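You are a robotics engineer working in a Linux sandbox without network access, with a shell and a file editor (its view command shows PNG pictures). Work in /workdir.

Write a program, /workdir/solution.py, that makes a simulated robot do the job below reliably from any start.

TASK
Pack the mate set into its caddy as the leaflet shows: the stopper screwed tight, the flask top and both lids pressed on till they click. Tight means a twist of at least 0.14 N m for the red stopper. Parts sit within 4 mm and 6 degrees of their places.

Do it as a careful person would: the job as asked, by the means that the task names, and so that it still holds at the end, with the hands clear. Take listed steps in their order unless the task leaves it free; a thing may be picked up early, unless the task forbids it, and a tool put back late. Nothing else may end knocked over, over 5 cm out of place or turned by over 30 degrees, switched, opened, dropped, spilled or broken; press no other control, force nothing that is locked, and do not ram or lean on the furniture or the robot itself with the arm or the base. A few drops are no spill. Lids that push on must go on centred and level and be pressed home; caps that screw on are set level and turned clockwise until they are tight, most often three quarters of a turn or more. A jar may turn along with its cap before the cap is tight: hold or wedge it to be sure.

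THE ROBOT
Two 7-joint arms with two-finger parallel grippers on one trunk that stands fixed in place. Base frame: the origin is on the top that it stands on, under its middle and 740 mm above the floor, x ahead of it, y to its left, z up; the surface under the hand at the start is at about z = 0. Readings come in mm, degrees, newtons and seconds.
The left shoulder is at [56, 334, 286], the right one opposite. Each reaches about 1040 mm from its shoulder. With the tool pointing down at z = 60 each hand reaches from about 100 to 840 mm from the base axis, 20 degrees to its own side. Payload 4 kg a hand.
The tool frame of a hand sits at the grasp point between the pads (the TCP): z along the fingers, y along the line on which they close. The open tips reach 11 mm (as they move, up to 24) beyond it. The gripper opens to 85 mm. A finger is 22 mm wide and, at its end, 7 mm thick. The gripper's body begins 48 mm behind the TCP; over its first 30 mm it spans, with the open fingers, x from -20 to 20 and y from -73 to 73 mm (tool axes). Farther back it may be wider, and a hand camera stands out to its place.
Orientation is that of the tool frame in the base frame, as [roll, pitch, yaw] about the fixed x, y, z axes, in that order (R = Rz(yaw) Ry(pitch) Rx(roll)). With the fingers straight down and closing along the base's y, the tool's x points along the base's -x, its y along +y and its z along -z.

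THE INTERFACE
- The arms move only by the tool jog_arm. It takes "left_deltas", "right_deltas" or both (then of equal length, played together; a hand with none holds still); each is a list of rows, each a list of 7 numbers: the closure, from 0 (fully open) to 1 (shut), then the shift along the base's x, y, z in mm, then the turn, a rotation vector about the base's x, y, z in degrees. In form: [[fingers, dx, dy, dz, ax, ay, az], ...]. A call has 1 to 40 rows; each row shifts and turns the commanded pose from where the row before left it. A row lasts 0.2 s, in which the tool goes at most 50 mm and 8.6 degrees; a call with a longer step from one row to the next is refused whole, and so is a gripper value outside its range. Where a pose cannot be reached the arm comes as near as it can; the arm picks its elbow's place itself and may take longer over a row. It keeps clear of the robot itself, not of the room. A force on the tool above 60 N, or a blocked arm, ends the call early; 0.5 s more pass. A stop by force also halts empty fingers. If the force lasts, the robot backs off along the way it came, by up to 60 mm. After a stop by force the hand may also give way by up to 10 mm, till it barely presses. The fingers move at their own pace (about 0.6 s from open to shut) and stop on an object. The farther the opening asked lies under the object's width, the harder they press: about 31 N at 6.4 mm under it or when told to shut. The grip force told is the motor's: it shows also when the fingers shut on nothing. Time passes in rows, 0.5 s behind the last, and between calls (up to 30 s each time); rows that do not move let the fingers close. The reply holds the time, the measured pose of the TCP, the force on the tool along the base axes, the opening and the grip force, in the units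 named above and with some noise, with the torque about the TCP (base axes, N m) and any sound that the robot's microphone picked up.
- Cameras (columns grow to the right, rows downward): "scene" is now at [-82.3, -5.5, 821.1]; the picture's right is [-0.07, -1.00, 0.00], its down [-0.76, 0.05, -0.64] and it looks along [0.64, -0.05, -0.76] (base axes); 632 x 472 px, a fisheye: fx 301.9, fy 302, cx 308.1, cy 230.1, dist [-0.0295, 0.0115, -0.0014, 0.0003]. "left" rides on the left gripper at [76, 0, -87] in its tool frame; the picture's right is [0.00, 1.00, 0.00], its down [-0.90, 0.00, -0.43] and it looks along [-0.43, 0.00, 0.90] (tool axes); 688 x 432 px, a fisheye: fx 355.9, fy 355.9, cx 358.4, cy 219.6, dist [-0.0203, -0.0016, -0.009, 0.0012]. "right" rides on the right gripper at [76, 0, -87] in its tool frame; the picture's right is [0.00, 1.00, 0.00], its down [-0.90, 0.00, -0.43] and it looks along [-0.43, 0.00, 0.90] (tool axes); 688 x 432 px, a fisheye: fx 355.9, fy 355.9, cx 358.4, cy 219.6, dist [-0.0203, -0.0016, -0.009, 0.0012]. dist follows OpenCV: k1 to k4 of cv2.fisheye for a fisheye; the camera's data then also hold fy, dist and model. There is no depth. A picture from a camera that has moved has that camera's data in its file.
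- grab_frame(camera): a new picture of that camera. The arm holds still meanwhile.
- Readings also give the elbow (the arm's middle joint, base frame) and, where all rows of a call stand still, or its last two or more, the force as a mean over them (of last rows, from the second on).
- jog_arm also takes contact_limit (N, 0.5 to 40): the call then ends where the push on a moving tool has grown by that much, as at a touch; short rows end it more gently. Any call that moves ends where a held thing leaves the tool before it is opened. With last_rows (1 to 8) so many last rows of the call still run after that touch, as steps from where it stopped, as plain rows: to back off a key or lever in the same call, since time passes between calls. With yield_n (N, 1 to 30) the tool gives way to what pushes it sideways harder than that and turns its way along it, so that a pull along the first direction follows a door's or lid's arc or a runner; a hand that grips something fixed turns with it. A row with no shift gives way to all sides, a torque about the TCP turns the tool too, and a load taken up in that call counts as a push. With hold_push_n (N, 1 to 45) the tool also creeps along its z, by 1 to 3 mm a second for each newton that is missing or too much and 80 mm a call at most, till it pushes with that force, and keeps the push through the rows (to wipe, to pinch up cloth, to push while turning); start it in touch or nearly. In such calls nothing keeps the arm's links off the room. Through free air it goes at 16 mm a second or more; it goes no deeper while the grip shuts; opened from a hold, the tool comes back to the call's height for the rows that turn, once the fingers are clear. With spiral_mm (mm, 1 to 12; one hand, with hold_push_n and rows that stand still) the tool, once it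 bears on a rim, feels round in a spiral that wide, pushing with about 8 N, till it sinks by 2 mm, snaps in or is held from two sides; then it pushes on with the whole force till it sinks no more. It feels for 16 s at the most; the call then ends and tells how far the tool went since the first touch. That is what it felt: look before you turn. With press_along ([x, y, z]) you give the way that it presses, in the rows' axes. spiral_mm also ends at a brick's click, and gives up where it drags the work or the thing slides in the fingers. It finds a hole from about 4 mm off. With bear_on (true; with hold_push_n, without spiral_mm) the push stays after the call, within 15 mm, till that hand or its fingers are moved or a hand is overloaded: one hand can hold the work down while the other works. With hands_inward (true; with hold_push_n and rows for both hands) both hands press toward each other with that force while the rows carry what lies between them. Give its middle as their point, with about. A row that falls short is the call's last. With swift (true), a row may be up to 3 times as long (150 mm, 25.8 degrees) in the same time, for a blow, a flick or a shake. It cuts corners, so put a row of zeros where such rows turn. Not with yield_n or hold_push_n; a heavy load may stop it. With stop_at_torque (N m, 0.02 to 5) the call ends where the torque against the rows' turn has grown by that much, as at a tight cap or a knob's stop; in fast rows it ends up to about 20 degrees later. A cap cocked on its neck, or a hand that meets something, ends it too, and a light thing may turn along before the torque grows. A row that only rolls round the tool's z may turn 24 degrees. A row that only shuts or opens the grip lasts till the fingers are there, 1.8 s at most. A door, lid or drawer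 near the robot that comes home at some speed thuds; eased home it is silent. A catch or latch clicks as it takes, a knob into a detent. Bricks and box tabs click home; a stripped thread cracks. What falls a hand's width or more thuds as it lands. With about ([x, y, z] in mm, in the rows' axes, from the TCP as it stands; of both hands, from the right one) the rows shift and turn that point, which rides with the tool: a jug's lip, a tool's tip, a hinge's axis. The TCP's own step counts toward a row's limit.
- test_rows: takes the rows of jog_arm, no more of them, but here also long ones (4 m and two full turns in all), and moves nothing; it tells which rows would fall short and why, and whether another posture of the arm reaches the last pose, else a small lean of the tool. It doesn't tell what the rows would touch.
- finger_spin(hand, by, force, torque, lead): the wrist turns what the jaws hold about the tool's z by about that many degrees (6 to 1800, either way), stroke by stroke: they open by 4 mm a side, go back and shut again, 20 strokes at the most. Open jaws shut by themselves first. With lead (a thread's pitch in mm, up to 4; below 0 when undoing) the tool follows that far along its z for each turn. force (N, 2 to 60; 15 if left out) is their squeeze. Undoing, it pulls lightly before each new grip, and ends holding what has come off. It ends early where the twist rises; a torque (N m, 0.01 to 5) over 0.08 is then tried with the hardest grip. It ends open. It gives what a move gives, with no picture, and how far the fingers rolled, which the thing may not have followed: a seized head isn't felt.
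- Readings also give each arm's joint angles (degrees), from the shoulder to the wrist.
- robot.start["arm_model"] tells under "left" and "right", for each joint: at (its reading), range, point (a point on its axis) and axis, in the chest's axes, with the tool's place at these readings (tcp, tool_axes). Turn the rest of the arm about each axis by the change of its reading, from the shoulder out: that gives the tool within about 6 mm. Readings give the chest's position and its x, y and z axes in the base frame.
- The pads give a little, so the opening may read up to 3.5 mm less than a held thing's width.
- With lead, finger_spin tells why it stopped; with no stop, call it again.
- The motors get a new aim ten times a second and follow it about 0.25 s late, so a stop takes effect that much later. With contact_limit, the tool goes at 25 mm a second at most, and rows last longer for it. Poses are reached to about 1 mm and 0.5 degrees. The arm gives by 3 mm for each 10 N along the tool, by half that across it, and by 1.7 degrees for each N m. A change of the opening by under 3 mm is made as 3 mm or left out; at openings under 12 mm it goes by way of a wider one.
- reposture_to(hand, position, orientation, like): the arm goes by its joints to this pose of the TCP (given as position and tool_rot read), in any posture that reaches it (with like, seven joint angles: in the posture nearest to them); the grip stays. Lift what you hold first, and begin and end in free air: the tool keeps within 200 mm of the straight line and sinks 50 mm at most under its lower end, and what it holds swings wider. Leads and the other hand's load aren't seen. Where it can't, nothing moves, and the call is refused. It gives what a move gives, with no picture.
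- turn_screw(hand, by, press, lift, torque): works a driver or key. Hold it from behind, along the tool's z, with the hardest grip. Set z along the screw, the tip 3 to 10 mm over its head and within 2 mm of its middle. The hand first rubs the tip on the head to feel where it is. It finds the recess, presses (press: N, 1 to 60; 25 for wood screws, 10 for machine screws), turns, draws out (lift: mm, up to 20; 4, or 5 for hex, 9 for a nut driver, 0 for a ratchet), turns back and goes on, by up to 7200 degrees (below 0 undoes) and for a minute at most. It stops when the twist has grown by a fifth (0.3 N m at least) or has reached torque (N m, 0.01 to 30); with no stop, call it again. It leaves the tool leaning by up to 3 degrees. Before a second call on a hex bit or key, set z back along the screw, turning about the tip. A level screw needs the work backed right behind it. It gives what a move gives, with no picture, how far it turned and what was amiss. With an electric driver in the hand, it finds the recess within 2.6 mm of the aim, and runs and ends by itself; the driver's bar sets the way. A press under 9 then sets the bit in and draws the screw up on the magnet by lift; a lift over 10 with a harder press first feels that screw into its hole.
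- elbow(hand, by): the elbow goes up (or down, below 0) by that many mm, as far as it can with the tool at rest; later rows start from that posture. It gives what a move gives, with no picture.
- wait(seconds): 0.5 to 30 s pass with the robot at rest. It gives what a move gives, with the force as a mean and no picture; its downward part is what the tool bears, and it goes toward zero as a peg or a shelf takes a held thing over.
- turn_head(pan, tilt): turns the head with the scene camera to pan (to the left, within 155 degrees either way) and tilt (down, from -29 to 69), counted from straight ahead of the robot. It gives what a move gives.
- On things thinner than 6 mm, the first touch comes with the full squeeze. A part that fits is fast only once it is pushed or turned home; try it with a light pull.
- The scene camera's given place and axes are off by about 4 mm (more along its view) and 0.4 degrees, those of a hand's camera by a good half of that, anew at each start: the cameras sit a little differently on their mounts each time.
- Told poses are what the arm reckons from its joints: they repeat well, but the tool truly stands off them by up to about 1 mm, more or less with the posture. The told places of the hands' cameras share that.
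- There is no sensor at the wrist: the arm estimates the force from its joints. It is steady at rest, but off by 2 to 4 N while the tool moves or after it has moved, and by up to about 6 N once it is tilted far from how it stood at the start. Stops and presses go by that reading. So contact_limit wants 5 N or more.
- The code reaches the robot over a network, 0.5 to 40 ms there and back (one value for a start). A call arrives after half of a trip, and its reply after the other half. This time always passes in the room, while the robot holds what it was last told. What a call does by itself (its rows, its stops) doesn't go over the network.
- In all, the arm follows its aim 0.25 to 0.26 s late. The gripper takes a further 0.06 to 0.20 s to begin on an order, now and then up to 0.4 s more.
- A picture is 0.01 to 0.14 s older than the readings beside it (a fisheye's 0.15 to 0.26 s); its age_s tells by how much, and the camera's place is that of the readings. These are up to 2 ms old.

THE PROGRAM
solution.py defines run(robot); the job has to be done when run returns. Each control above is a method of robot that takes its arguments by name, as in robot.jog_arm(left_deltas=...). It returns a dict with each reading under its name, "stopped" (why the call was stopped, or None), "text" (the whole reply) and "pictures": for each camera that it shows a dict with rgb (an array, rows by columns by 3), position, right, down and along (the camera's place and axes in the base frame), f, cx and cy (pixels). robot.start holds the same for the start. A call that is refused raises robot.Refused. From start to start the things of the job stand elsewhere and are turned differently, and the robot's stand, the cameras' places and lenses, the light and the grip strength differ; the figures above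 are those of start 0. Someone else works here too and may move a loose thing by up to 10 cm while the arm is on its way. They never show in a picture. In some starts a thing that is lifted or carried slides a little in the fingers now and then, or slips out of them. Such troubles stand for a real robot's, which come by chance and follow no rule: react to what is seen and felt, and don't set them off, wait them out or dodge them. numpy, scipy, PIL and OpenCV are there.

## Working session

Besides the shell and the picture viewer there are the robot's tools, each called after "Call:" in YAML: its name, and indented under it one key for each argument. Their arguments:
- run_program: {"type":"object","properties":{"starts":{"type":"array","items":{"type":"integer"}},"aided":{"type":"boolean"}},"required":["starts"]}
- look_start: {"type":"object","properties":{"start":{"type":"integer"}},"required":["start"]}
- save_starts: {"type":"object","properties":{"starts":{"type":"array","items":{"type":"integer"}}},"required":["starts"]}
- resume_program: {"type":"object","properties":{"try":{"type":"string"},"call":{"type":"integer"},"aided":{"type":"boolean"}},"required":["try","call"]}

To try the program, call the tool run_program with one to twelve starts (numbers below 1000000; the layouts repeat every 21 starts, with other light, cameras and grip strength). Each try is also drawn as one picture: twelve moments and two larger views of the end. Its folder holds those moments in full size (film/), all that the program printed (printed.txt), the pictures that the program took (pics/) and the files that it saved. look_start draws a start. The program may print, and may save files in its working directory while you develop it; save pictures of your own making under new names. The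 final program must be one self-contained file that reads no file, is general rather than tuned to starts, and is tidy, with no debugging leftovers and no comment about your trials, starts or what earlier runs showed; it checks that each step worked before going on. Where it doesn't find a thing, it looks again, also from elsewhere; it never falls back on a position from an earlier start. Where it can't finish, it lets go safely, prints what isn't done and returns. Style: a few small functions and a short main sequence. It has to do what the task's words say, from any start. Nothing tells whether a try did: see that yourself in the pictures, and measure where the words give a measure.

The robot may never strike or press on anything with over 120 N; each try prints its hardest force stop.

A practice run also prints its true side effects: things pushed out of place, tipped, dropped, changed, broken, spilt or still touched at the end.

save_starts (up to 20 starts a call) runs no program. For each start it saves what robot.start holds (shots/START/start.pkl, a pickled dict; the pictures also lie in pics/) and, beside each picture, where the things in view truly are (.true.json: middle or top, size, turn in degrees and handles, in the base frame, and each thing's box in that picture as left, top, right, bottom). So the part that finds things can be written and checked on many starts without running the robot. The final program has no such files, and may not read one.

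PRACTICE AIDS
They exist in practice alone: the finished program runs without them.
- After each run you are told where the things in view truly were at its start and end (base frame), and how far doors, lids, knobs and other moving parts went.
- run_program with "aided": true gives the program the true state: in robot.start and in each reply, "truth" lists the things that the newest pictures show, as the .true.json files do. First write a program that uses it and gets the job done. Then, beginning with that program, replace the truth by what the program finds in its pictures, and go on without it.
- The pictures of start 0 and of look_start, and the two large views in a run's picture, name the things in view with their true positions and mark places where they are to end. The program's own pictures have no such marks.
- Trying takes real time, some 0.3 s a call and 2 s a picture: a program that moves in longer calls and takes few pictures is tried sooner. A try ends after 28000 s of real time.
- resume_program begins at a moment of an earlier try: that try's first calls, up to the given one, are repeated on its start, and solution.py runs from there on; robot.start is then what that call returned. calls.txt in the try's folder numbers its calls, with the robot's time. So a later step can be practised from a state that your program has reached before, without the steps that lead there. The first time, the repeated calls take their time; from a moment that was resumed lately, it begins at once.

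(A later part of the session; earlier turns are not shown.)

```bash
cd /workdir; cat src/h_cell.py
```

```text
# ---------------------------------------------------------------- knowing where things are

PRESENT, LIKELY, FOUND, CONVINCING = 0.45, 0.33, 0.45, 0.22
LOOK_ALIKES = (("leaflet",), ("caddy",), ("stopper",), ("green lid",), ("flask",), ("green tin",), ("gourd",),
               ("white lid", "white tin", "flask top"), ("brush",), ("straw",))
Seat = namedtuple("Seat", "host place entry onward", defaults=[0, 0])
Sighting = namedtuple("Sighting", "score place middle")
Measure = namedtuple("Measure", "merit place correction")
FIT_INTO = {"stopper": ("flask", 161, 4), "flask top": ("flask", 141, 42),
            "green lid": ("green tin", 91, 9), "white lid": ("white tin", 76, 9)}


class Missing(Setback):
    """A thing isn't where it was thought to be, and has to be looked for."""

    def __init__(self, thing):
        super().__init__(f"the {thing.name} isn't where it was")
        thing.lost, thing.missed = True, (*thing.missed, thing.middle)


class Cell:
    """The robot, and all that it knows about its table."""

    def __init__(self, robot):
        self.robot, self.reply, self.last = robot, robot.start, None
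        self.arms = [Arm(self, "left"), Arm(self, "right")]
        self.caddy, self.leaflet, self.cloth = Caddy(), Leaflet(), Cloth()
        self.parts = {part.name: part for part in make_parts()}
        self.clutter, self.table, self.bare = [Solid(pose(), (2000, 2000, 270))], None, None
        self.tried, self.spares, self.snapped, self.screwed = Counter(), {}, False, 0.0

    def things(self, *without):
        without += tuple(arm.load for arm in self.arms)
        return [thing for thing in (self.cloth, self.leaflet, self.caddy, *self.parts.values())
                if thing.place is not None and not thing.lost and thing not in without]

    def solids(self, *without):
        return self.clutter + [solid for thing in self.things(*without) for solid in thing.solids()]

    def robot_balls(self):
        return np.vstack([np.linspace((0, 0, 40, 52), (-35, 0, 640, 40), 14)] + [arm.balls() for arm in self.arms])

    def region(self, around=UP, reach=np.inf):
        """The cells of the floor plan that lie on the table, within the arms' reach and so near to a point."""
        reached = np.min([norm(FLOOR_PLAN - arm.shoulder) for arm in self.arms], 0) < 1100
        return (self.table.distance(FLOOR_PLAN) < 0) & reached & (norm((FLOOR_PLAN - around)[..., :2]) < reach)

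    def settle(self, thing, place):
        """Takes a new place for a thing; what is packed goes along with the caddy."""
        for part in self.parts.values():
            if thing is self.caddy and part.packed:
                part.place = place @ np.linalg.inv(thing.place) @ part.place
        thing.place, thing.lost = place, False


def seat_of(cell, part):
    """What takes a part, the pose in which it comes to rest there, and how far above that it goes in."""
    if part.name in Caddy.POCKETS:
        return Seat(cell.caddy, cell.caddy.place @ pose((*Caddy.POCKETS[part.name][:2], 12)), 34)
    host, height, entry = FIT_INTO[part.name]
    return Seat(cell.parts[host], cell.parts[host].place @ pose(UP * height), entry)


def measure_caddy(cell, views, host=None, hiding=()):
    """Measures the caddy, which is about where it was, and a part in it, as far as they show."""
    caddy, solids = cell.caddy, cell.solids(cell.caddy) + list(hiding)
    showing = [view for view in views if view.sees(apply(caddy.place, caddy.outline(None)[0]), solids).mean() > 0.12]
    if showing:
        place, share, _ = fit(caddy, caddy.place, showing, (3, 3, 1.5, 0.1, 0.1, 1.5), solids)
        if share < PRESENT:
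            raise Missing(caddy)
        cell.settle(caddy, place)
    if isinstance(host, Part):
        give = (1, 1, 0.7, 0.7, 0.7, 0) if showing else (2.5, 2.5, 1, 0.5, 0.5, 0)
        place, share, _ = fit(host, host.place, views, give, cell.solids(host) + list(hiding))
        host.place = place if share > PRESENT else host.place


def in_seat(cell, part):
    offset = np.linalg.inv(seat_of(cell, part).place) @ part.place
    x, y, z = apply(offset, [UP * part.height / 2])[0] - UP * part.height / 2
    return angle(offset[:3, 2], UP) < (2.8 if part.thin else 5.5) and np.hypot(x, y) < 3.3 and z < 4


def seen_at_seat(cell, part, views):
    """Whether the views show a part at its seat, if only askew; where it sits well, it counts as packed."""
    part.packed = False
    if norm((part.place - seat_of(cell, part).place)[:2, 3]) > 25:
        return False
    measure_caddy(cell, views)
    seat, solids = seat_of(cell, part).place, cell.solids(part)
    leans = [np.eye(4), *turn(2, np.arange(0, 360 * part.thin, 45)) @ turn(1, 3)]
    fits = [fit(part, seat @ lean, views, (1.5, 1.5, 2, 3, 3, 0), solids) for lean in leans]
    place, share, _ = max(fits, key=lambda found: found[1])
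    for view in views:
        view.mask([])
    if share < PRESENT or evidence(part, place[None], views)[0] < LIKELY:
        return False
    part.place = place
    part.packed = in_seat(cell, part)
    return True


def spots_over(region):
    return FLOOR_PLAN[::6, ::6][region[::6, ::6]] + UP * 30


def sweep(cell, spots, depth, views):
    """Adds views from above till each of the spots has been in sight about so many times."""
    kernel = np.exp(-(norm(spots[:, None] - spots) / 220) ** 2)
    kernel /= kernel.sum(1).max(initial=1)
    hope = np.ones(len(spots))

    def need():
        sights = np.zeros(len(spots))
        for view in views:
            view.mask([thing for thing in [cell.leaflet] if thing.place is not None])
            sights += view.look_up(0, view.project(spots))[1] * np.minimum(1, 500 / norm(view.local(spots))) ** 2
        return np.minimum(shortfall(sights, depth), 1) * hope

    def cost(cameras):
        x, y, z = np.moveaxis(apply(np.linalg.inv(cameras), spots), -1, 0)
        covered = ((np.abs(x) < 1.1 * z) & (np.abs(y + 0.22 * z) < 0.38 * z) & (z < 600)) @ wanted
        repeats = sum(shortfall(norm((cameras - view.place)[:, :3, 3]), 150) for view in views)
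        return repeats / 75 - 3 * covered / (covered.max() + 1e-6)

    for arm in sorted((arm for arm in cell.arms if not arm.load), key=lambda arm: arm is not cell.last):
        own = norm(spots - arm.shoulder) < (np.inf if arm.other.load else norm(spots - arm.other.shoulder) + 60)
        for _ in range(8):
            wanted = need()
            worth = own * (kernel @ wanted)
            if not (worth > 0.22).any():
                break
            best = np.argmax(np.where(worth > 0.22, worth - norm(spots - arm.at[:3, 3]) / 1200, -9))
            hope *= 1 - 0.5 * kernel[best] / kernel[best].max()
            arm.other.park()
            with suppress(Setback):
                views.append(arm.look_at(spots[best], 310, cost))


def sightings(thing, views, region, known):
    """Where a thing may be, with doubts about places in which it was missed."""
    places, scores = search(thing, views, region, known)
    middles = apply(places, [UP * thing.height / 2])
    scores *= 0.75 ** (norm(middles - np.reshape(thing.missed, (-1, 3))) < 35).sum(1)
    return [Sighting(*sighting) for sighting in zip(scores, places, middles[:, 0])]


def locate(cell, things, region, views):
    """Places things so that look-alikes score best together; gives the least score, and all likely spots."""
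    def merit(choice):
        clashes = sum(norm(a.middle - b.middle) < 45 for a, b in combinations(choice, 2))
        return sum(sighting.score for sighting in choice) - clashes

    least, spots = 1.0, []
    for names in LOOK_ALIKES:
        group = [thing for thing in things if thing.name in names]
        known = [thing for thing in cell.things(*things) if not (thing.packed and cell.caddy in things)]
        found = [sightings(thing, views, region, known) for thing in group]
        for thing, best, rivals in zip(group, max(product(*found), key=merit), found):
            cell.settle(thing, best.place)
            spots += [rival.middle for rival in rivals if rival.score > best.score - 0.12 and isinstance(thing, Part)]
            least, things = min(least, best.score), [other for other in things if other is not thing]
    return least, spots


def find(cell, things, region, views):
    """Locates things, and once more after further looks at where they may be; gives the least score."""
    least, spots = locate(cell, things, region, views)
    count = len(views)
    for spot in sorted(spots, key=lambda spot: spot[1] * np.sign(cell.last.shoulder[1]), reverse=True):
        sweep(cell, spot[None], 2.6, views)
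    return locate(cell, things, region, views)[0] if len(views) > count else least


def find_anywhere(cell, things, views):
    """Looks all over the table, and finds on it the cloth and these things."""
    sweep(cell, spots_over(cell.region() & (cell.leaflet.solids()[1].distance(FLOOR_PLAN) > 0)), 2.0, views)
    cell.cloth, cell.spares = find_cloth(cell.table.distance(FLOOR_PLAN) < 0, views), {}
    find(cell, things, cell.region(), views)


def find_stand(cell):
    """A box round the block in which the straw and the brush stand."""
    straw, brush = (cell.parts[name].place[:3, 3] * (1, 1, 0) for name in ("straw", "brush"))
    heading = np.degrees(np.arctan2(*(straw - brush)[1::-1]))
    return [Solid(pose((straw + brush) / 2) @ turn(2, heading), (52, 14, 38))] if norm(straw - brush) < 80 else []


def look_from_head(cell):
    cell.robot.turn_head(pan=0, tilt=58)
    cell.robot.wait(seconds=0.5)
    picture = cell.robot.grab_frame(camera="scene")["pictures"]["scene"]
    axes = np.c_[picture["right"], picture["down"], picture["along"]]
    view = View(picture, pose(picture["position"], axes), cell.robot_balls())
    view.gains = Balance().gains(view, FLOOR_PLAN[norm(FLOOR_PLAN - (330, 0, 0)) < 330][::9])
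    return view


def survey(cell):
    """Finds the table, and on it the cloth, the leaflet, the caddy and every part."""
    for arm in cell.arms:
        arm.slide(shifted(arm.at, UP * shortfall(arm.at[2, 3], 325)), 30)
    for arm in cell.arms:
        arm.park()
    views = [look_from_head(cell)]
    cell.table = find_table(views[0])
    region = cell.region()
    sweep(cell, spots_over(region), 1.3, views)
    locate(cell, [cell.leaflet], region, views)
    find_anywhere(cell, [cell.leaflet, cell.caddy, *cell.parts.values()], views)
    for view in views:
        view.mask(cell.things())
    cell.clutter, cell.bare = find_stand(cell), inset(paint_plan("table", region, 0, views) > 0.4)


def identify(cell, thing, views, mount_give=0.0):
    """Measures a thing in close views, at its last place or near it; gives the camera's correction."""
    def measured(guess):
        place, share, correction = fit(thing, guess, views, give, cell.solids(thing), mount_give=mount_give)
        return Measure(share * score(thing, place[None], views, tops)[0], place, correction)

    others, give = cell.things(thing), np.array([5, 5, 0.7, 0.1, 0.1, 3])
    tops, guesses = relief(others), [*search(thing, views, cell.region(thing.middle, 140), others)[0][:3], thing.place]
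    if isinstance(thing, Part):
        flip, give = pose(UP * thing.height) @ turn(1, 180), np.array([5, 5, 5, 10, 10, 10])
        guesses += [guess @ flip for guess in (guesses[0], thing.place) if 60 < angle(guess[:3, 2], UP) < 120]
    best = max(map(measured, guesses), key=lambda measure: measure.merit)
    for stir in np.random.default_rng(0).normal(0, 2.5, (6, 6)) * (give > 2):
        other = measured(about(apply(best.place, [UP * thing.height / 2])[0], nudge(stir)) @ best.place)
        best = other if other.merit > 1.04 * best.merit else best
    if best.merit < CONVINCING:
        raise Missing(thing)
    cell.settle(thing, best.place)
    return best.correction


def find_again(cell, thing):
    """Looks for a lost thing near its last place; if it isn't there, for all loose things all over the table."""
    views, near = [], cell.region(thing.middle, 260)
    for arm in cell.arms:
        if not arm.load:
            arm.fingers(OPEN)
    sweep(cell, spots_over(near), 2.0, views)
    if find(cell, [thing], near, views) < FOUND:
        thing.lost = True
        loose = [other for other in cell.things() if isinstance(other, Part) and not other.packed]
        find_anywhere(cell, [thing, *loose], views)
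    cell.clutter = cell.clutter or find_stand(cell)


def look_round(arm, thing, count):
    """Close views of a thing, from different sides and with the hand turned different ways."""
    distance, views = 150 if thing is arm.cell.caddy else 70 + thing.height / 2, []

    def from_elsewhere(cameras):
        apart = [angle(cameras[:, :3, 3] - thing.middle, view.place[:3, 3] - thing.middle) for view in views]
        turned = [angle(cameras[:, :3, 0], view.place[:3, 0]) for view in views]
        return shortfall(np.min(apart, 0), 40) / 6 + (count > 2) * shortfall(np.min(turned, 0), 80) / 20 if views else 0

    arm.other.park()
    arm.fingers(OPEN)
    for _ in range(count):
        views.append(arm.look_at(thing.middle, distance, from_elsewhere, thing))
    return views


def inspect(arm, part):
    """Measures a part from two sides, and gives the views."""
    for _ in range(2):
        target, views = part.middle, look_round(arm, part, 2)
        if seen_at_seat(arm.cell, part, views) and (part.packed or part.thin):
            break
        identify(arm.cell, part, views)
        part.packed = in_seat(arm.cell, part)
        if norm(part.middle - target) < 45:
            break
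    return views


def calibrate(arm):
    """Learns how the hand's camera truly sits, from views of the caddy."""
    views = look_round(arm, arm.cell.caddy, 3)
    arm.mount = arm.mount @ identify(arm.cell, arm.cell.caddy, views, mount_give=(2, 2, 2, 0.3, 0.3, 0.3))
```

```bash
cd /workdir; cat src/i_plan.py
```

```text
# ---------------------------------------------------------------- choosing grasps

SPINS, BACKING = turn(2, np.arange(0, 360, 15)), np.array([[0], [25], [50], [75]])
LEAST_EFFORT, EASY, AWKWARD, HOPELESS = 0.6, 7.5, 11.0, 40.0
Grasp = namedtuple("Grasp", "cost tool width kind play", defaults=[18])


def foot_in_sight(part, tool, width):
    """The share of a held part's foot ring that the hand's camera sees."""
    camera, hand, ring = tool @ CAMERA, hand_balls(width), circle(part.profile[0, 0], 5)[0]
    local = apply(np.linalg.inv(camera), ring)
    seen = part.shows(ring, camera[:3, 3]) & (np.abs(local[:, 1]) < 0.62 * local[:, 2])
    return np.mean(seen & unblocked(local, np.c_[apply(np.linalg.inv(CAMERA), hand[:, :3]), hand[:, 3]]))


def holds(part, bands, depths, leans):
    """Ways to shut the fingers across a part between pairs of heights, in its own frame."""
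    for low, high in bands:
        width = 2 * part.radius_at((low + high) / 2 + 1)
        tip, hand = tip_reach(width), hand_balls(width + 2)
        heights = np.linspace(low + 5, high - 3, 3 + int((high - low) / 18))
        height, depth, lean, roll = grid(heights, depths, leans, (0, 180))
        tools = pose(np.outer(height, UP)) @ approach(0, lean, roll, tip - depth)
        line = apply(np.linalg.inv(tools), np.outer(np.linspace(low, high, 90), UP))
        on_pads = (np.abs(line[..., 0]) < 10.5) & (np.abs(line[..., 2] - tip + 19) < 18.5)
        contact = on_pads.mean(1) * (high - low)
        deepest = np.where(on_pads, tip - line[..., 2], 0).max(1)
        gaps = part.gap(apply(tools, hand[:, :3])) - hand[:, 3]
        cost = 14 / (contact + 1) + shortfall(deepest, 12) / 5 + shortfall(gaps[:, hand[:, 2] < -45].min(1), 8) / 4
        usable = (contact > 6) & (deepest > width / 7) & (gaps.min(1) > 0.4) & ((lean > 0) | (roll == 0))
        for k in np.flatnonzero(usable):
            yield Grasp(cost[k], tools[k], width, (part.name, lean[k], roll[k])), height[k], lean[k]


def grasps(part, leans=(0, 12, 25, 37, 50, 62, 75, 88, 105, 125, 145)):
    """Ways to hold a part so that it can be carried and seated, the best first."""
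    heaviness = np.sin(np.radians(max(angle(part.place[:3, 2], UP), 10))) * part.radius / 500
    found = [grasp._replace(cost=grasp.cost + lean / 35 + abs(height - part.height / 2) * heaviness
                            + 4 * shortfall(foot_in_sight(part, grasp.tool, grasp.width), 0.3))
             for grasp, height, lean in holds(part, part.bands, (-3, 0.5) * part.thin + (4, 10, 17), leans)]
    return sorted(found, key=lambda grasp: grasp.cost)


def nips(part):
    """Ways to take a part only to drag it: by any straight stretch of it, end to end, or a lid by its wall."""
    sides = zip(part.profile, part.profile[1:])
    stretches = [(low, high) for (r0, low), (r1, high) in sides if abs(r1 - r0) < 1 and high - low > 9]
    found = [grasp for grasp, _, _ in holds(part, stretches, (3, 7, 11), (50, 70, 90, 110, 130))]
    for roll in (90, 270) if part.height < OPEN - 20 else ():
        tool = approach(0, 90, roll, tip_reach(part.height) + part.profile[[0, -1], 0].min() - 16)
        found.append(Grasp(1.0, shifted(tool, UP * part.height / 2), part.height, (part.name, 90, roll)))
    for lean, roll in product((155, 180, 205), (0, 180)) if isinstance(part, Lid) else ():
        tool = shifted(approach(0, lean, roll, tip_reach(part.wall)), (0, part.radius - part.wall / 2, 5.5))
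        found.append(Grasp(1.0, tool, part.wall, (part.name, lean, roll)))
    found = [grasp._replace(tool=turn(2, spin) @ grasp.tool, play=12) for grasp in found for spin in (0, 5, 10)]
    return sorted(found, key=lambda grasp: grasp.cost)


def room_cost(room):
    return np.where(room > 1, shortfall(room, 12) / 3, np.inf)


def backed(tools, distance):
    return tools @ pose(-UP * distance)


def raised(tools, heights):
    return shifted(tools[:, None], np.outer(heights, UP))


def pick_paths(arm, part, grasp, solids, place=None):
    """Paths (before, at and over the part, where it is or in another place) for each way round it, and their costs."""
    place = part.place if place is None else place
    tools, table = place @ SPINS @ grasp.tool, np.clip(part.lowest(place), 0, BOARD) - 2 * part.thin
    opened = arm.hand_room(backed(tools[:, None], BACKING), hand_balls(grasp.width + grasp.play), solids, table)
    shut = arm.hand_room(raised(tools, (0, 25, 50)), hand_balls(grasp.width), solids, table)
    paths = np.stack([backed(tools, 75), tools, shifted(tools, UP * 50)], 1)
    return paths, room_cost(np.minimum(opened.min(1), shut.min(1)))


def put_paths(arm, part, grip, width, seat, solids):
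    """Paths (over the seat, at it and away from it) for each way round it, and their costs."""
    tools = seat.place @ SPINS @ np.linalg.inv(grip)
    heights = seat.entry + np.arange(50, 250, 20)
    load = part.balls(np.eye(4))
    clear = clearance(apply(shifted(seat.place, np.outer(heights, UP)), load[:, :3]), load[:, 3], solids) > 45
    over = heights[clear.argmax()]
    shut = arm.hand_room(raised(tools, np.linspace(0, over, 6)), hand_balls(width), solids, -2 * part.thin)
    opened = arm.hand_room(backed(tools[:, None], BACKING), hand_balls(width + 12), solids, -2 * part.thin)
    paths = np.stack([shifted(tools, UP * over), tools, backed(tools, 75)], 1)
    return paths, room_cost(np.minimum(opened.min(1), shut.min(1)))


def least_cost(arm, paths, costs, solids):
    usable = np.isfinite(costs)
    return (costs[usable] + arm.postures(paths[usable], solids)[1]).min() if usable.any() else np.inf


def put_cost(arm, part, grip, width, seat, solids):
    return least_cost(arm, *put_paths(arm, part, grip, width, seat, solids), solids) + seat.onward


def best_move(cell, part, seats, arms, ready, least):
    """The arm, grasp and seat by which a part is moved most easily, and the cost; None unless it is under least.

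    Without seats, the part is only to be nipped and dragged.
    """
    best, solids = None, cell.solids(part) + POLE
    onward = min((LEAST_EFFORT + seat.onward for seat in seats), default=0)
    around = {arm: solids + arm.other.solids(np.r_[REST, 0]) for arm in arms}
    for grasp, arm in product(grasps(part) if seats else nips(part), arms):
        cost = grasp.cost + 1.2 * cell.tried[arm, grasp.kind] + 0.8 * cell.tried[arm, part] + 1.8 * (ready is arm.other)
        if cost + LEAST_EFFORT + onward >= least:
            continue
        cost += least_cost(arm, *pick_paths(arm, part, grasp, around[arm]), around[arm])
        if not seats and cost < least:
            best, least = (arm, grasp, None), cost
        for seat in seats:
            if cost + LEAST_EFFORT + seat.onward < least:
                total = cost + put_cost(arm, part, np.linalg.inv(grasp.tool), grasp.width, seat, around[arm])
                best, least = ((arm, grasp, seat), total) if total < least else (best, least)
    return best, least


def spare_spots(cell, part, solids):
    """Spots on the bare table with room for a part, handy for an arm and for the caddy."""
    spots = FLOOR_PLAN[cell.bare > 25 + part.height / 3]
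    spots = spots[clearance(spots[:, None] + UP * 30, part.height / 4, solids, -100) > 50]
    reaches = np.array([norm(spots - arm.shoulder) for arm in cell.arms])
    ease = np.abs(reaches - 580).min(0) + norm(spots - cell.caddy.middle) / 2
    for _ in range(7):
        if np.isfinite(ease).any():
            spot = spots[ease.argmin()]
            ease[norm(spots - spot) < 130] = np.inf
            yield spot


def spare_poses(cell, part, spot, solids):
    """Poses in which a part may be let go at a spot: those from which it stands, and those in which it lies."""
    def tilted(heading, tilt):
        place = pose(spot) @ turn(2, heading) @ turn(1, tilt) @ pose(-UP * part.height / 2)
        return shifted(place, -UP * part.lowest(place))

    headings = [np.degrees(np.arctan2(*(arm.shoulder - spot)[1::-1])) for arm in cell.arms]
    headings = [heading for heading in headings
                if clearance(apply(pose(spot) @ turn(2, heading), [(120, 0, 60)]), 0, solids, -100) > 50]
    standing = [] if part.thin else [pose(spot)] + [tilted(heading, -tip) for heading in headings for tip in part.tips]
    return standing, [tilted(heading, part.fallen) for heading in headings]


def spare_seats(cell, part):
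    """The spare places that a part has not been in yet, each with the cost of going on from there to its seat."""
    def onward(place):
        least = AWKWARD
        for cost, arm, grasp in finishes:
            if cost + LEAST_EFFORT < least:
                least = min(least, cost + least_cost(arm, *pick_paths(arm, part, grasp, solids, place), solids))
        return least

    if not cell.spares.get(part):
        own, solids = seat_of(cell, part), cell.solids(part) + POLE
        finishes = [(grasp.cost + put_cost(arm, part, np.linalg.inv(grasp.tool), grasp.width, own, solids), arm, grasp)
                    for grasp, arm in product(grasps(part), cell.arms)]
        seats = []
        for spot in spare_spots(cell, part, solids):
            standing, lying = spare_poses(cell, part, spot, solids)
            costs = [onward(place) for place in standing[:1]] * len(standing) + [onward(place) for place in lying]
            seats += [Seat(None, place, 0, cost) for place, cost in zip(standing + lying, costs)]
        cell.spares[part] = sorted(seats, key=lambda seat: seat.onward)
    return cell.spares[part]


def unease(cell, part, spots):
    """How awkward a part is to get at in each of the spots: for want of room, or for being too near or too far."""
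    room = clearance(spots[:, None], 60, cell.solids(part) + POLE, -200)
    reaches = np.array([norm((spots - arm.shoulder)[:, :2]) for arm in cell.arms])
    return shortfall(room, 60) + shortfall(reaches.min(0), 300) + shortfall(560, reaches.min(0))


def plan_move(cell, part, arms, ready=None):
    """The best move to a part's seat or, where that is awkward, to a place from which it will be easier."""
    best, least = best_move(cell, part, [seat_of(cell, part)], arms, ready, HOPELESS)
    if least > EASY:
        detours = cell.tried["detour", part]
        dragging = AWKWARD + 1.5 * detours + shortfall(unease(cell, part, part.middle[None])[0], 250) / 25
        for seats, extra in ((spare_seats(cell, part), 0.5 * detours), ([], dragging)):
            other, cost = best_move(cell, part, seats, arms, ready, least - extra)
            best, least = (other, cost + extra) if other else (best, least)
    return best


def plan_drag(arm, part, grip):
    """The tool's pose to which a nipped part is best dragged."""
    heading, length = grid(range(0, 360, 15), (0, 40, 70, 100))
    pulls, solids = turn(2, heading)[:, :3, 0] * length[:, None], arm.obstacles(part)
    tools, ends = shifted(arm.at, pulls[:, None] * np.linspace(0, 1, 6)[:, None]), part.middle + pulls
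    joints = arm.solve(tools, arm.joints[2])
    room = arm.hand_room(tools, np.r_[hand_balls(arm.read("width") + 12), part.balls(grip)], solids, -100)
    room = np.minimum(room, arm.limb_room(np.nan_to_num(joints), solids))
    usable = (room.min(1) > min(5, room[0, 0] - 1)) & (arm.slack(joints).min(1) > 2)
    brink = shortfall(-arm.cell.table.distance(ends), 150)
    costs = unease(arm.cell, part, ends) + 3 * shortfall(room[:, -1], 20) + 2 * brink - length / 10
    return tools[np.where(usable, costs, np.inf).argmin(), -1]
```

```bash
cd /workdir; cat src/j_steps.py
```

```text
# ---------------------------------------------------------------- the steps

TRIES, PRESS = 8, 49.0
ORDER = ("flask", "stopper", "flask top", "white tin", "green tin", "green lid", "white lid", "gourd", "straw", "brush")


def pinched(part, grip, width):
    """Whether a part in this grip has a stretch between the pads that is as wide as the opening."""
    heights = np.linspace(0, part.height, 200)
    x, _, z = apply(grip, np.outer(heights, UP)).T
    between = (np.abs(x) < 11) & (np.abs(z - tip_reach(width) + 18) < 20)
    return 2 * part.radius_at(heights[between]).max(initial=0) > width - 2.5


def measure_grip(arm, view, grasped):
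    """Finds the load between the fingers, as it was grasped unless it has clearly slid; gives the share met."""
    def measured(start, give):
        place, share, _ = fit(part, view.tool @ start, [view], give, arm.cell.solids(), view.tool)
        return np.linalg.inv(view.tool) @ place, share

    part = arm.load
    arm.grip, met = measured(grasped, (1.5, 0.4, 1, 0.4, 2, 0))
    best = met + 0.02
    for slid in np.arange(-5.2, min(55, 0.6 * part.height), 5.2):
        grip, share = measured(pose(-slid * view.tool[2, :3]) @ grasped, (2, 0.5, 3, 0.5, 3, 0))
        merit = share - 0.005 * norm((grip - grasped)[:3] @ (0, 0, part.height / 2, 1))
        if merit > best and pinched(part, grip, arm.read("width")):
            arm.grip, met, best = grip, share, merit
    return met


def reach_for(arm, part, grasp, views, keep_off=()):
    """Shuts the fingers on a part, after a last look at it."""
    cell = arm.cell
    arm.fingers(min(OPEN, grasp.width + grasp.play))
    paths, costs = pick_paths(arm, part, grasp, arm.obstacles(part) + list(keep_off))
    tool = np.linalg.inv(part.place) @ paths[arm.go(paths, costs, keep_off), 1]
    views = [*views, arm.look()]
    if part.packed:
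        measure_caddy(cell, views)
    give = (1, 1, 0.7, 0.7, 0.7, 0) if part.packed else (3, 3, 3, 5, 5, 5)
    place, share, _ = fit(part, part.place, views, give, cell.solids(part))
    if share < PRESENT:
        raise Setback(f"the {part.name} isn't where it was")
    cell.settle(part, place)
    arm.slide(backed(place @ tool, 50))
    arm.slide(place @ tool, 8, contact_limit=12)
    if norm((arm.at - place @ tool)[:3, 3]) > 5:
        raise Setback(f"the hand met something on its way to the {part.name}")
    arm.fingers(0)
    if abs(arm.read("width") - grasp.width) > 4:
        raise Setback(f"the fingers close askew on the {part.name}") if arm.read("width") > 1 else Missing(part)


def pick(arm, part, grasp, views):
    arm.cell.tried[arm, grasp.kind] += 1
    reach_for(arm, part, grasp, views)
    grip = np.linalg.inv(arm.at) @ part.place
    touch = np.linalg.inv(grasp.tool)[:3, 3] @ grip[:3, 2]
    squared = upright(grip[:3, 3] - touch * grip[:3, 2], grip[:3, 2] * (1, 0, 1)) @ pose(UP * touch)
    squared[1, 3] = 0
    arm.load, arm.grip, arm.gripped, part.packed = part, squared, arm.read("width"), False
    arm.cell.snapped, arm.cell.screwed, part.hunches = False, 0.0, part.askew(seat_of(arm.cell, part).place)
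    arm.slide(shifted(arm.at, UP * 50), 12)
    if measure_grip(arm, arm.look(), squared) < PRESENT or norm((arm.grip - squared)[:3, 3]) > 15:
        arm.feel(-UP * 55, 6)
        let_go(arm)
        raise Setback(f"the {part.name} has slid in the fingers")


def drag(arm, part, grasp, views):
    """Nips a part that lies where no sound grip can be had, and drags it to a better place."""
    arm.cell.tried[arm, grasp.kind] += 1
    reach_for(arm, part, grasp, views)
    grip = np.linalg.inv(arm.at) @ part.place
    arm.slide(shifted(arm.at, UP * 12), 6)
    arm.slide(plan_drag(arm, part, grip), 8, contact_limit=10)
    arm.feel(-UP * (part.lowest(arm.at @ grip) + 4), 6)
    part.place = arm.at @ grip
    let_go(arm)


def over(arm, seat, gap):
    """The tool's pose, turned as little as may be, with which the load hangs so far over a seat."""
    tools = shifted(seat.place, UP * (seat.entry + gap)) @ turn(2, np.arange(0, 360, 0.5)) @ np.linalg.inv(arm.grip)
    return tools[np.argmax((tools[:, :3, :3] * arm.at[:3, :3]).sum((1, 2)))]


def line_up(arm):
    """Brings the load just over its seat, looking at both on the way down."""
    cell, part, views, grasped = arm.cell, arm.load, [], arm.grip
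    for gap in (35, 8):
        arm.slide(over(arm, seat_of(cell, part), gap), 15)
        views.append(arm.look())
        if measure_grip(arm, views[-1], grasped) < PRESENT:
            raise Setback(f"the {part.name} has shifted in the fingers")
        measure_caddy(cell, views, seat_of(cell, part).host, part.solids(views[-1].tool @ arm.grip))
    arm.slide(over(arm, seat_of(cell, part), 3), 15)


def lower(arm, seat):
    """Lets the load down into its seat, feeling round for the way in if it lands on the rim; True if it is in."""
    def short():
        return (arm.at @ arm.grip)[2, 3] - seat.place[2, 3]

    allowed = min(seat.entry - 1, 5 + 5 * (seat.host is arm.cell.caddy))
    arm.feel(-UP * (short() + 18))
    if short() > allowed:
        measure_grip(arm, arm.look(), arm.grip)
    if short() > allowed:
        arm.jog([np.zeros(6)] * 3, hold_push_n=10, spiral_mm=5, press_along=[0, 0, -1])
        arm.feel(-UP * (short() + 4))
    return short() <= allowed


def let_go(arm):
    part, arm.load = arm.load, None
    if part:
        part.place = arm.at @ arm.grip
    arm.fingers(min(OPEN, arm.read("width") + 12))
    arm.slide(backed(arm.at, 75), 15)


def carrying_cost(arm, seat):
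    return put_cost(arm, arm.load, arm.grip, arm.gripped, seat, arm.obstacles())


def carry(arm, seat):
    arm.go(*put_paths(arm, arm.load, arm.grip, arm.gripped, seat, arm.obstacles()))


def set_aside(arm):
    """Sets the load down in the handiest spare place on the bare table, or else where it was taken from."""
    cell, part = arm.cell, arm.load
    seats = [*spare_seats(cell, part), Seat(None, part.place, 0, HOPELESS)]
    seat = min(seats, key=lambda seat: carrying_cost(arm, seat))
    cell.spares[part] = [other for other in seats[:-1] if other is not seat]
    carry(arm, seat)
    measure_grip(arm, arm.look(), arm.grip)
    arm.slide(over(arm, seat, 20), 15)
    arm.feel(-UP * 45, 6)
    let_go(arm)


def insert(arm):
    """Puts the load into its own seat, and sees that it sits there."""
    cell, part = arm.cell, arm.load
    arm.chances -= 1
    carry(arm, seat_of(cell, part))
    line_up(arm)
    if not lower(arm, seat_of(cell, part)):
        raise Setback(f"the {part.name} doesn't go in")
    let_go(arm)
    if not (seen_at_seat(cell, part, [arm.look()]) and part.packed):
        raise Setback(f"the {part.name} doesn't seem to sit right")


def put(arm):
    """Puts the load into its seat while there is a chance of that, else aside."""
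    arm.other.park()
    if arm.chances and np.isfinite(carrying_cost(arm, seat_of(arm.cell, arm.load))):
        insert(arm)
    else:
        set_aside(arm)


def move(cell, part):
    """Takes a part a step nearer to its seat, with the arm that suits best."""
    choice, seen = plan_move(cell, part, cell.arms), {}
    arm = choice[0] if choice else min(cell.arms, key=lambda arm: norm(arm.shoulder - part.middle))
    while arm not in seen:
        cell.tried[arm, part] += 1
        seen[arm] = inspect(arm, part)
        if part.packed:
            return
        choice = plan_move(cell, part, [arm] if len(seen) > 1 else cell.arms, arm)
        if not choice:
            raise Setback(f"no grasp brings the {part.name} to its place")
        arm, grasp, seat = choice
    cell.tried["detour", part] += not (seat and seat.host)
    if seat:
        arm.chances = 3 if seat.host else 0
        pick(arm, part, grasp, seen[arm])
        put(arm)
    else:
        drag(arm, part, grasp, seen[arm])


def top_paths(arm, part, width, depth, leans, solids):
    """Paths down on to a part's top, for finger tips that go so deep, and their costs."""
    heading, lean, roll = grid(range(0, 360, 30), leans, range(0, 360, 30))
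    wanted = (lean > 0) | (heading == 0)
    top = apply(part.place, [UP * part.height])[0]
    tools = shifted(approach(heading, lean, roll, tip_reach(width) - depth)[wanted], top)
    paths = np.stack([shifted(tools, UP * 60), tools], 1)
    return paths, room_cost(arm.hand_room(paths, hand_balls(width), solids).min(1)) + lean[wanted] / 10


def press(cell, part):
    """Presses a cap home with the shut fingers, till it clicks."""
    def paths_for(arm):
        return top_paths(arm, part, 0, 0, (0, 10, 20), cell.solids(part, seat_of(cell, part).host) + POLE)

    def effort(arm):
        return least_cost(arm, *paths_for(arm), cell.solids() + POLE) - 2 * (arm is cell.last)

    arm = min(cell.arms, key=effort)
    arm.other.park()
    arm.fingers(0)
    paths, costs = paths_for(arm)
    arm.slide(shifted(paths[arm.go(paths, costs), 1], UP * 8))
    free, push = arm.read("wrist_force")[2], 0.0
    arm.feel(-UP * 18, step=1)
    for _ in range(14):
        missing = (PRESS / 2 if cell.snapped else PRESS) - push
        if missing < 0:
            break
        arm.jog([(0, 0, -min(4, (missing + 5) * 0.4), 0, 0, 0)] + [np.zeros(6)] * 3)
        push = arm.read("wrist_force")[2] - free
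    arm.slide(shifted(arm.at, UP * 75))
    cell.tried["press", part] += push > PRESS
    if not cell.snapped and cell.tried["press", part] < 3:
        part.packed = False
        raise Setback(f"the {part.name} didn't click")


def plan_screwing(cell):
    """Which arm turns the stopper, the room that it takes, and the grasp by which the other holds the flask."""
    flask, stopper = cell.parts["flask"], cell.parts["stopper"]
    best, least = None, np.inf
    for turner, holder in (cell.arms, cell.arms[::-1]):
        solids = cell.solids(flask, stopper) + POLE
        paths, costs = top_paths(turner, stopper, 44, 13, (0,), solids)
        joints, effort = turner.postures(paths, solids)
        way = np.argmin(costs + effort + np.abs(joints[:, 1, 6]) / 200)
        if not np.isfinite(effort[way]):
            continue
        busy = turner.solids(joints[way, 1]) + [rod(*apply(paths[way, 1], [(0, 0, -45), (0, 0, -180)]), 100)]
        for grasp in grasps(flask, (55, 65, 75, 88)):
            holding = pick_paths(holder, flask, grasp, solids + busy)
            cost = effort[way] + least_cost(holder, *holding, solids + busy) + cell.tried[holder, grasp.kind]
            best, least = ((turner, busy, grasp), cost) if cost < least else (best, least)
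    return best


def tighten(arm):
    """Turns the stopper till it is tight; backs it out again if it jams too soon."""
    cell = arm.cell
    arm.fingers(0)
    for _ in range(4):
        reply = arm.do("finger_spin", hand=arm.side, by=1300, force=25, torque=0.3, lead=4)
        cell.screwed += abs(reply["fingers rolled"])
        if "torque asked" in str(reply["stopped"]):
            if cell.screwed > 500:
                return True
            arm.do("finger_spin", hand=arm.side, by=-cell.screwed - 30, force=40, lead=-4)
            cell.screwed = 0.0
            break
    return False


def screw(cell):
    """Holds the flask with one hand and screws the stopper tight with the other."""
    flask, stopper = cell.parts["flask"], cell.parts["stopper"]
    choice = plan_screwing(cell)
    if not choice:
        raise Setback("the flask can't be held while the stopper is turned")
    turner, busy, grasp = choice
    cell.tried[turner.other, grasp.kind] += 1
    turner.park()
    reach_for(turner.other, flask, grasp, [], busy)
    turner.fingers(60)
    paths, costs = top_paths(turner, stopper, 35, 13, (0,), turner.obstacles(stopper))
    tool, before = paths[turner.go(paths, costs), 1], stopper.middle
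    stopper.place, share, _ = fit(stopper, stopper.place, [turner.look()], (3, 3, 0.7, 1, 1, 0), cell.solids(stopper))
    if share < PRESENT:
        stopper.packed = False
        raise Setback("the stopper isn't on the flask")
    turner.slide(shifted(tool, stopper.middle - before), 10, contact_limit=12)
    stopper.packed = tighten(turner)
    let_go(turner)
    turner.park()
    let_go(turner.other)
    if not stopper.packed:
        raise Setback("the stopper didn't get tight")
    stopper.place = flask.place @ pose(UP * 152)


def recover(cell):
    """Draws the hands back after a setback, and looks for what is lost."""
    for arm in cell.arms:
        if arm.load:
            arm.slide(shifted(arm.at, UP * min(50, shortfall(arm.load.lowest(arm.at @ arm.grip), 230))), 12)
        elif arm.room(arm.joints) < TRAVEL_MARGIN:
            let_go(arm)
    for thing in (cell.caddy, *cell.parts.values()):
        if thing.lost:
            find_again(cell, thing)


def pack(cell, part):
    """Brings a part to its seat and makes it fast there."""
    for arm in cell.arms:
        if arm.load:
            put(arm)
    for _ in range(4):
        if not part.packed:
            move(cell, part)
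    if not part.packed:
        raise Setback(f"the {part.name} gets no nearer to its place")
    if part.name == "stopper":
        screw(cell)
    elif part.name in FIT_INTO:
        press(cell, part)


def persist(cell, step, *arguments):
    """Does a step, afresh after each setback; False if it never works."""
    for _ in range(TRIES):
        try:
            step(*arguments)
            return True
        except (Setback, cell.robot.Refused) as setback:
            print("Setback:", setback)
            with suppress(Setback, cell.robot.Refused):
                recover(cell)
    return False


def retire(arm):
    """Lets go of any load where it can't fall, and takes the hand out of the way."""
    if arm.load and not persist(arm.cell, set_aside, arm) and arm.load:
        arm.feel(-UP * 150)
        arm.feel(-UP * 150)
        let_go(arm)
    arm.park()


def run(robot):
    cell, order = Cell(robot), list(ORDER)
    ready = persist(cell, survey, cell) and all(persist(cell, calibrate, arm) for arm in cell.arms)
    while ready and order and persist(cell, pack, cell, cell.parts[order[0]]):
        order.pop(0)
    for arm in cell.arms:
        with suppress(Setback, robot.Refused):
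            retire(arm)
    print("Not done: " + ", ".join(order) if order else "The mate set is packed.")
```

```bash
cd /workdir; cat bench.py dropwrap.py devwrap.py build.sh ed.py lg.sh ev.sh ev2.sh keep.sh; ls keep/035; cat t_lid.py
```

```text
# survey data sets: 0..15 (old pattern) and recorded runs; yields cell (true places), views, truth
exec(open('/workdir/ds.py').read().split('if __name__')[0])
from fake import Fake
RING=FLOOR_PLAN[(norm(FLOOR_PLAN-(330,0,0))<330)][::9]
def balance(c,V,B=None):
    B=B or {k:Balance() for k in('left','right','scene')}
    for v in V: v.gains=B[v.side].gains(v,RING if v.side=='scene' else FLOOR_PLAN[c.region()][::9])
    return B
def dataset(n):
    if n.isdigit():
        S=load(n); c=Cell(Fake(n,None)); V=[]
        for s in S:
            p=s['pic']; c.reply=s['reply']; v=View(p,pose(p['position'],np.c_[p['right'],p['down'],p['along']]),c.robot_balls()); v.side=s['cam']; V.append(v)
        W=pickle.load(open(f'data/world_{n}.pkl','rb')); c.table=Solid(W['table'],TABLE); c.bare=W['bare']; c.clutter=[Solid(p,h) for p,h in W['clutter']]
        for t in (c.leaflet,c.caddy,*c.parts.values()): t.place=W['places'][t.name]
        T=S[-1]['truth']; T={k:T[v] for k,v in NAMES.items()}; V.sort(key=lambda v:v.side!='scene')
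    else:
        R=Run(n); c=R.cell(); V=R.views(0,R.surveyed); T=R.truth(R.surveyed)
    balance(c,V); return c,V,T
SETS=[str(n) for n in range(16)]+sorted(os.listdir('/workdir/keep'))


# ======== drop practice (not part of the program): lets parts fall on purpose to exercise the recovery
_D=dict(plan=None,hops=0,miss=Counter())
def _plan(arm):
    if _D['plan'] is None:
        seed=int(arm.cell.robot.start['pictures']['left']['rgb'].sum())
        d=_D['dice']=np.random.default_rng(seed)
        _D['plan']={ORDER[k]:str(d.choice(['seat','way'])) for k in d.choice(10,3,replace=False)}; _log('DROP PLAN',_D['plan']); print('drops',_D['plan'])
    return _D['plan']
def _drop(arm,shift):
    part=arm.load; how=_D['plan'].pop(part.name); _log('DROPPING',part.name,how,arm.at[:3,3])
    robot=arm.cell.robot; w=float(np.clip(1-(arm.gripped+25)/OPEN,0,1))
    arm.cell.reply=robot.jog_arm(**{arm.side+'_deltas':[[1.0,*map(float,shift),0,0,0]]+[[w,*map(float,shift),0,0,0]]*3+[[w,0,0,0,0,0,0]]*3})
    arm.cell.reply=robot.jog_arm(**{arm.side+'_deltas':[[w,0,0,20,0,0,0]]*2+[[w,0,0,0,0,0,0]]})
    arm.fingers(0)
_hop0,_line0,_carry0,_again0,_pack0=Arm.hop,line_up,carry,find_again,pack
def _hop(arm,joints,tool):
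    if arm.load and _plan(arm).get(arm.load.name)=='way' and 'carry' in _stack2():
        _D['hops']+=1
        if _D['hops']>1 or np.allclose(joints,_D['goal']):
            before=arm.at; _hop0(arm,(arm.joints+joints)/2,arm.frames((arm.joints+joints)/2)[2]); _D['hops']=0
            _drop(arm,unit((arm.at-before)[:3,3]*(1,1,0))*8)
    _hop0(arm,joints,tool)
_travel0=Arm.travel
def _travel(arm,goal,tool=None): _D['goal']=goal; return _travel0(arm,goal,tool)
Arm.hop,Arm.travel=_hop,_travel
def _stack2():
    f=sys._getframe(); o=[]
    while f: o.append(f.f_code.co_name); f=f.f_back
    return o
def line_up(arm):
    if _plan(arm).get(arm.load.name)=='seat':
        arm.slide(over(arm,seat_of(arm.cell,arm.load),_D['dice'].uniform(20,60)),15); _drop(arm,np.r_[_D['dice'].normal(0,2.5,2),0])
    _line0(arm)
def find_again(cell,thing):
    _D['miss'][thing.name]+=1
    if _D['miss'][thing.name]>3: thing.lost=False; thing.place=pose((2000,0,0)); return
    _again0(cell,thing)
def pack(cell,part):
    host=seat_of(cell,part).host
    if _D['miss'][part.name]>3 or _D['miss'][host.name]>3: print('SKIPPED',part.name); _log('SKIPPED',part.name); return
    _pack0(cell,part)
_S['limit']=3200


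# ======== development wrapper (not part of the program)
import pickle, sys, time, traceback
np.set_printoptions(precision=1, suppress=True, linewidth=220)
_N={'flask':'blue flask','stopper':'red stopper','flask top':'flask top','green tin':'green yerba tin','white tin':'white sugar tin','green lid':'green tin lid','white lid':'white tin lid','gourd':'small gourd','straw':'metal straw','brush':'straw brush','caddy':'mate caddy','leaflet':'mate set leaflet'}
_S=dict(truth={},clock=0,calls=[],f=None,n=0,pics=0,cell=None,cpu=0.0)
def _log(*a):
    if _S['f']: print(f"{_S['n']:4d} {_S['clock']:6.1f}",*a,file=_S['f'],flush=True)
def _stack():
    f=sys._getframe(2); o=[]
    while f:
        if f.f_code.co_name not in('do','jog','call','persist','run','_run','wrapped','<module>','<genexpr>','<listcomp>','<lambda>'): o.append(f.f_code.co_name)
        if f.f_code.co_name=='_run': break
        f=f.f_back
    return '>'.join(o[::-1][-4:])
class _Spy:
    def __init__(s,robot): s.robot,s.start,s.Refused=robot,robot.start,robot.Refused
    def __getattr__(s,name):
        def call(**kw):
            _S['n']+=1
            if _S['clock']>_S.get('limit',1900): raise RuntimeError('too long')
            try: r=getattr(s.robot,name)(**kw)
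            except s.Refused as e:
                _S['calls'].append((name,kw,str(e))); _log(name,_stack(),'REFUSED',str(e)[:300]); raise
            keep={k:v for k,v in r.items() if k!='pictures'}
            keep['pictures']={k:dict(p,rgb=_S['pics']+i) for i,(k,p) in enumerate((r.get('pictures') or {}).items())}; _S['pics']+=len(keep['pictures'])
            _S['calls'].append((name,kw,keep)); _S['clock']=r.get('clock',_S['clock'])
            if r.get('pictures'): _S['truth'].update({t['name']:t for t in r.get('truth') or []})
            side=kw.get('hand') or ('left' if 'left_deltas' in kw else 'right' if 'right_deltas' in kw else None)
            t=f"{side[0]} p{np.array(r[side+'_position'])} F{np.array(r[side+'_wrist_force'])} w{r[side+'_width']}" if side else kw.get('camera','')
            if name=='reposture_to': t+=f" q{np.round(r[side+'_joint angles']).astype(int)}"
            _log(name[:6],_stack(),t,*(['STOP',str(r['stopped'])[:260]] if r.get('stopped') else []),*(['HEARD',r['heard']] if r.get('heard') else []))
            if name=='finger_spin' or 'spiral_mm' in kw: _log('TEXT',r['text'][:200],'...',r['text'][-500:].replace('\n',' '))
            return r
        return call
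def _vs(thing,place):
    t=_S['truth'].get(_N[thing.name]); m=apply(place,[UP*thing.height/2])[0]; s=f"{m} T{angle(place[:3,2],UP):.0f}"
    return s+(f" err{m-t['centre']} t{t['tilt']}" if t else '')
_O={}
def _wrap(name,tell):
    inner=_O[name]=globals()[name]
    def wrapped(*a,**k):
        t0=time.process_time(); r=inner(*a,**k); s=tell(r,*a,**k)
        if s: _log(f'  {name}',s,f'({time.process_time()-t0:.1f}s)')
        return r
    globals()[name]=wrapped
def _caller(): return sys._getframe(3).f_code.co_name
_wrap('fit',lambda r,th,p,v,*a,**k: None if _caller() in('identify','measure_grip','measured','<listcomp>','seen_at_seat') else f"{th.name} v{len(v)} share {r[1]:.2f} {_vs(th,r[0])}"+(f" mount {r[2][:3,3]} {Rotation.from_matrix(r[2][:3,:3]).as_rotvec(degrees=True).round(2).tolist()}" if k.get('mount_give') else ''))
_wrap('search',lambda r,th,v,*a: f"{th.name} v{len(v)} {np.round(r[1],2).tolist()} {_vs(th,r[0][0])}")
_wrap('identify',lambda r,c,th,v,**k: f"{th.name} {_vs(th,th.place)} share {_O['fit'](th,th.place,v,(1,1,1,1,1,1),c.solids(th),**k)[1]:.2f} like {score(th,th.place[None],v,relief(c.things(th)))[0]:.2f}"+(f" mount {r[:3,3]} {Rotation.from_matrix(r[:3,:3]).as_rotvec(degrees=True).round(2).tolist()}" if k else ''))
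_wrap('seen_at_seat',lambda r,c,th,v: f"{th.name} {r} {th.packed} {_vs(th,th.place)} like {evidence(th,th.place[None],v)[0]:.2f} off {(np.linalg.inv(seat_of(c,th).place)@th.place)[:3,3]}" if hasattr(v[0],'free') else None)
def _world(r,c):
    if 'logname' not in _S: pickle.dump(dict(bare=c.bare,table=c.table.place,clutter=[(s.place,s.half) for s in c.clutter+c.cloth.solids()],cloth=c.cloth.low,places={t.name:t.place for t in c.things()}),open('world.pkl','wb'))
    return ' '.join(f"clutter {s.place[:2,3]} {s.half}" for s in c.clutter+c.cloth.solids())+f" table {c.table.place[:2,3]}"
_wrap('survey',_world)
_wrap('measure_grip',lambda r,arm,v,g: f"{arm.load.name} share {r:.2f} grip {arm.grip[:3,3]} was {g[:3,3]} tilted {angle(arm.grip[:3,2],g[:3,2]):.1f} {_vs(arm.load,v.tool@arm.grip)}")
_wrap('plan_move',lambda r,c,p,*a: f"{p.name} "+(f"{r[0].side} {tuple(map(int,r[1].kind[1:]))} h{r[1].tool[2,3]:.0f} cost {r[1].cost:.1f} {'DRAW' if r[2] is None else 'SPARE '+str(r[2].place[:3,3].round())+' T%.0f'%angle(r[2].place[:3,2],UP) if r[2].host is None else ''}" if r else 'NONE'))
_wrap('plan_screwing',lambda r,c: f"turner {r[0].side} {tuple(map(int,r[2].kind[1:]))} h{r[2].tool[2,3]:.0f}" if r else 'NONE')
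def _setback(self,*a): Exception.__init__(self,*a); _log('SETBACK',*a)
Setback.__init__=_setback
_run0=run

def _run(robot):
    _S['f']=open(_S.get('logname','log.txt'),'w'); t0=time.time()
    import threading, os
    def bark():
        _log('WATCHDOG'); print('WATCHDOG',flush=True); pickle.dump((start,_S['calls']),open('calls.pkl','wb')); os._exit(3)
    dog=threading.Timer(8000,bark); dog.daemon=True; dog.start(); cv2.setNumThreads(1)
    try:
        import ctypes
            for n in ('openblas_set_num_threads','openblas_set_num_threads64_','scipy_openblas_set_num_threads64_'):
                with suppress(AttributeError): getattr(ctypes.CDLL(l),n)(1)
    except Exception: pass
    start={k:v for k,v in robot.start.items() if k!='pictures'}
    try: _run0(_Spy(robot))
    except Exception: _log(traceback.format_exc()); print(traceback.format_exc()[-700:])
    finally:
        if 'logname' not in _S: pickle.dump((start,_S['calls']),open('calls.pkl','wb'))
        print(f"clock {_S['clock']:.0f} real {time.time()-t0:.0f} cpu {time.process_time():.0f} calls {_S['n']} pics {_S['pics']} MB {__import__('resource').getrusage(0).ru_maxrss//1024}"); dog.cancel()
run=_run
#!/bin/bash
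# build.sh [final|drop]: solution.py from src (with the logging wrapper unless final)
cd /workdir; cat src/*.py > solution.py; [ "$1" = final ] || cat devwrap.py >> solution.py; [ "$1" = drop ] && cat dropwrap.py >> solution.py; python3 -m py_compile solution.py && wc -l solution.py
def sub(f,a,b):
    f=f if '.' in f else __import__('glob').glob(f'/workdir/src/{f}_*.py')[0]
    s=open(f).read(); assert s.count(a)==1,(f,a,s.count(a)); open(f,'w').write(s.replace(a,b))
def redo(f,name,new):
    """replaces a whole function or method"""
    import re
    f=__import__('glob').glob(f'/workdir/src/{f}_*.py')[0]; L=open(f).read().split('\n')
    hit=[i for i,l in enumerate(L) if re.match(rf' *(def|class) {name}\b',l)]; assert len(hit)==1,(name,hit)
    i=hit[0]; ind=len(L[i])-len(L[i].lstrip()); j=i+1
    while j<len(L) and (not L[j].strip() or len(L[j])-len(L[j].lstrip())>ind): j+=1
    while not L[j-1].strip(): j-=1
    if new.strip(): L[i:j]=new.strip('\n').split('\n')
    else: L[i:j+2-(ind>0)]=[]
    open(f,'w').write('\n'.join(L))
#!/bin/bash
# lg.sh RUN [from [to]] : compact log
awk -v a=${2:-0} -v b=${3:-99999} '$1>=a && $1<=b' runs/$1/log.txt | grep -v -E "^ *[0-9]+ +[0-9.]+ (wait|grab_f)" | sed -E 's/ +/ /g; s/\[ /[/g' | uniq -c | sed -E 's/^ +1 +//' | cut -c1-${W:-220}
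#!/bin/bash
# ev.sh RUN [from [to]] : events only
./lg.sh "$@" | grep -v -E "^ *([0-9]+ +)?[0-9]+ [0-9.]+ (repost|jog_ar|turn_h)" | sed -E 's/np.int64//g; s/\([0-9.]+s\)//' | awk '/ search /{s=1} / identify |SETBACK|plan_/{s=0} !(s && / fit /)'
#!/bin/bash
# ev2.sh RUN a b : all lines but fit spam
./lg.sh "$@" | sed -E 's/np.int64//g; s/\([0-9.]+s\)//; s/STOP stopped in row ([0-9]+).*/STOP \1/' | awk '/ search /{print; s=1; next} / identify |SETBACK|plan_/{s=0} !(s && / fit /)'
#!/bin/bash
# keeps the pictures of a batch out of runs/ (they vanish there at a restart)
for d in runs/$1_start*; do n=$(basename $d); mkdir -p keep/$n; cp -l $d/pics/*.png keep/$n/ 2>/dev/null; done
exec(open('bench.py').read())
for n in sys.argv[1:]:
    R=Run(f'034_start{n}'); c=R.cell(R.surveyed); B=balance(c,R.views(0,R.surveyed)); t0=R.events('DROPPING green lid')[0][0]; o=[]
    for i,l in R.events(r'search green lid v2'):
        cs=[k for k in R.pics if k<=i][-2:]
        if i<t0 or 'look_round' not in R.ctx[cs[0]] or len(o)>6: continue
        c=R.cell(i); p=c.parts['green lid']; T=R.truth(i)['green lid']
        for k in ORDER[:5]: q=c.parts[k]; q.place=seat_of(c,q).place; q.packed=True
        p.place=pose(np.array(T['centre'])+(8,-6,-14)); p.hunches=p.askew(seat_of(c,p).place)
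        V=[R.view(k) for k in cs]; balance(c,V,B)
        try: identify(c,p,V); o.append(f"t{T['tilt']} T{angle(p.place[:3,2],UP):.0f} e{norm(p.middle-T['centre']):.1f} s{score(p,p.place[None],V,relief(c.things(p)))[0]:.2f}")
        except Missing: o.append(f"t{T['tilt']} MISS@{i}")
    print(n,' | '.join(o),flush=True)ls: cannot access 'keep/035': No such file or directory
```

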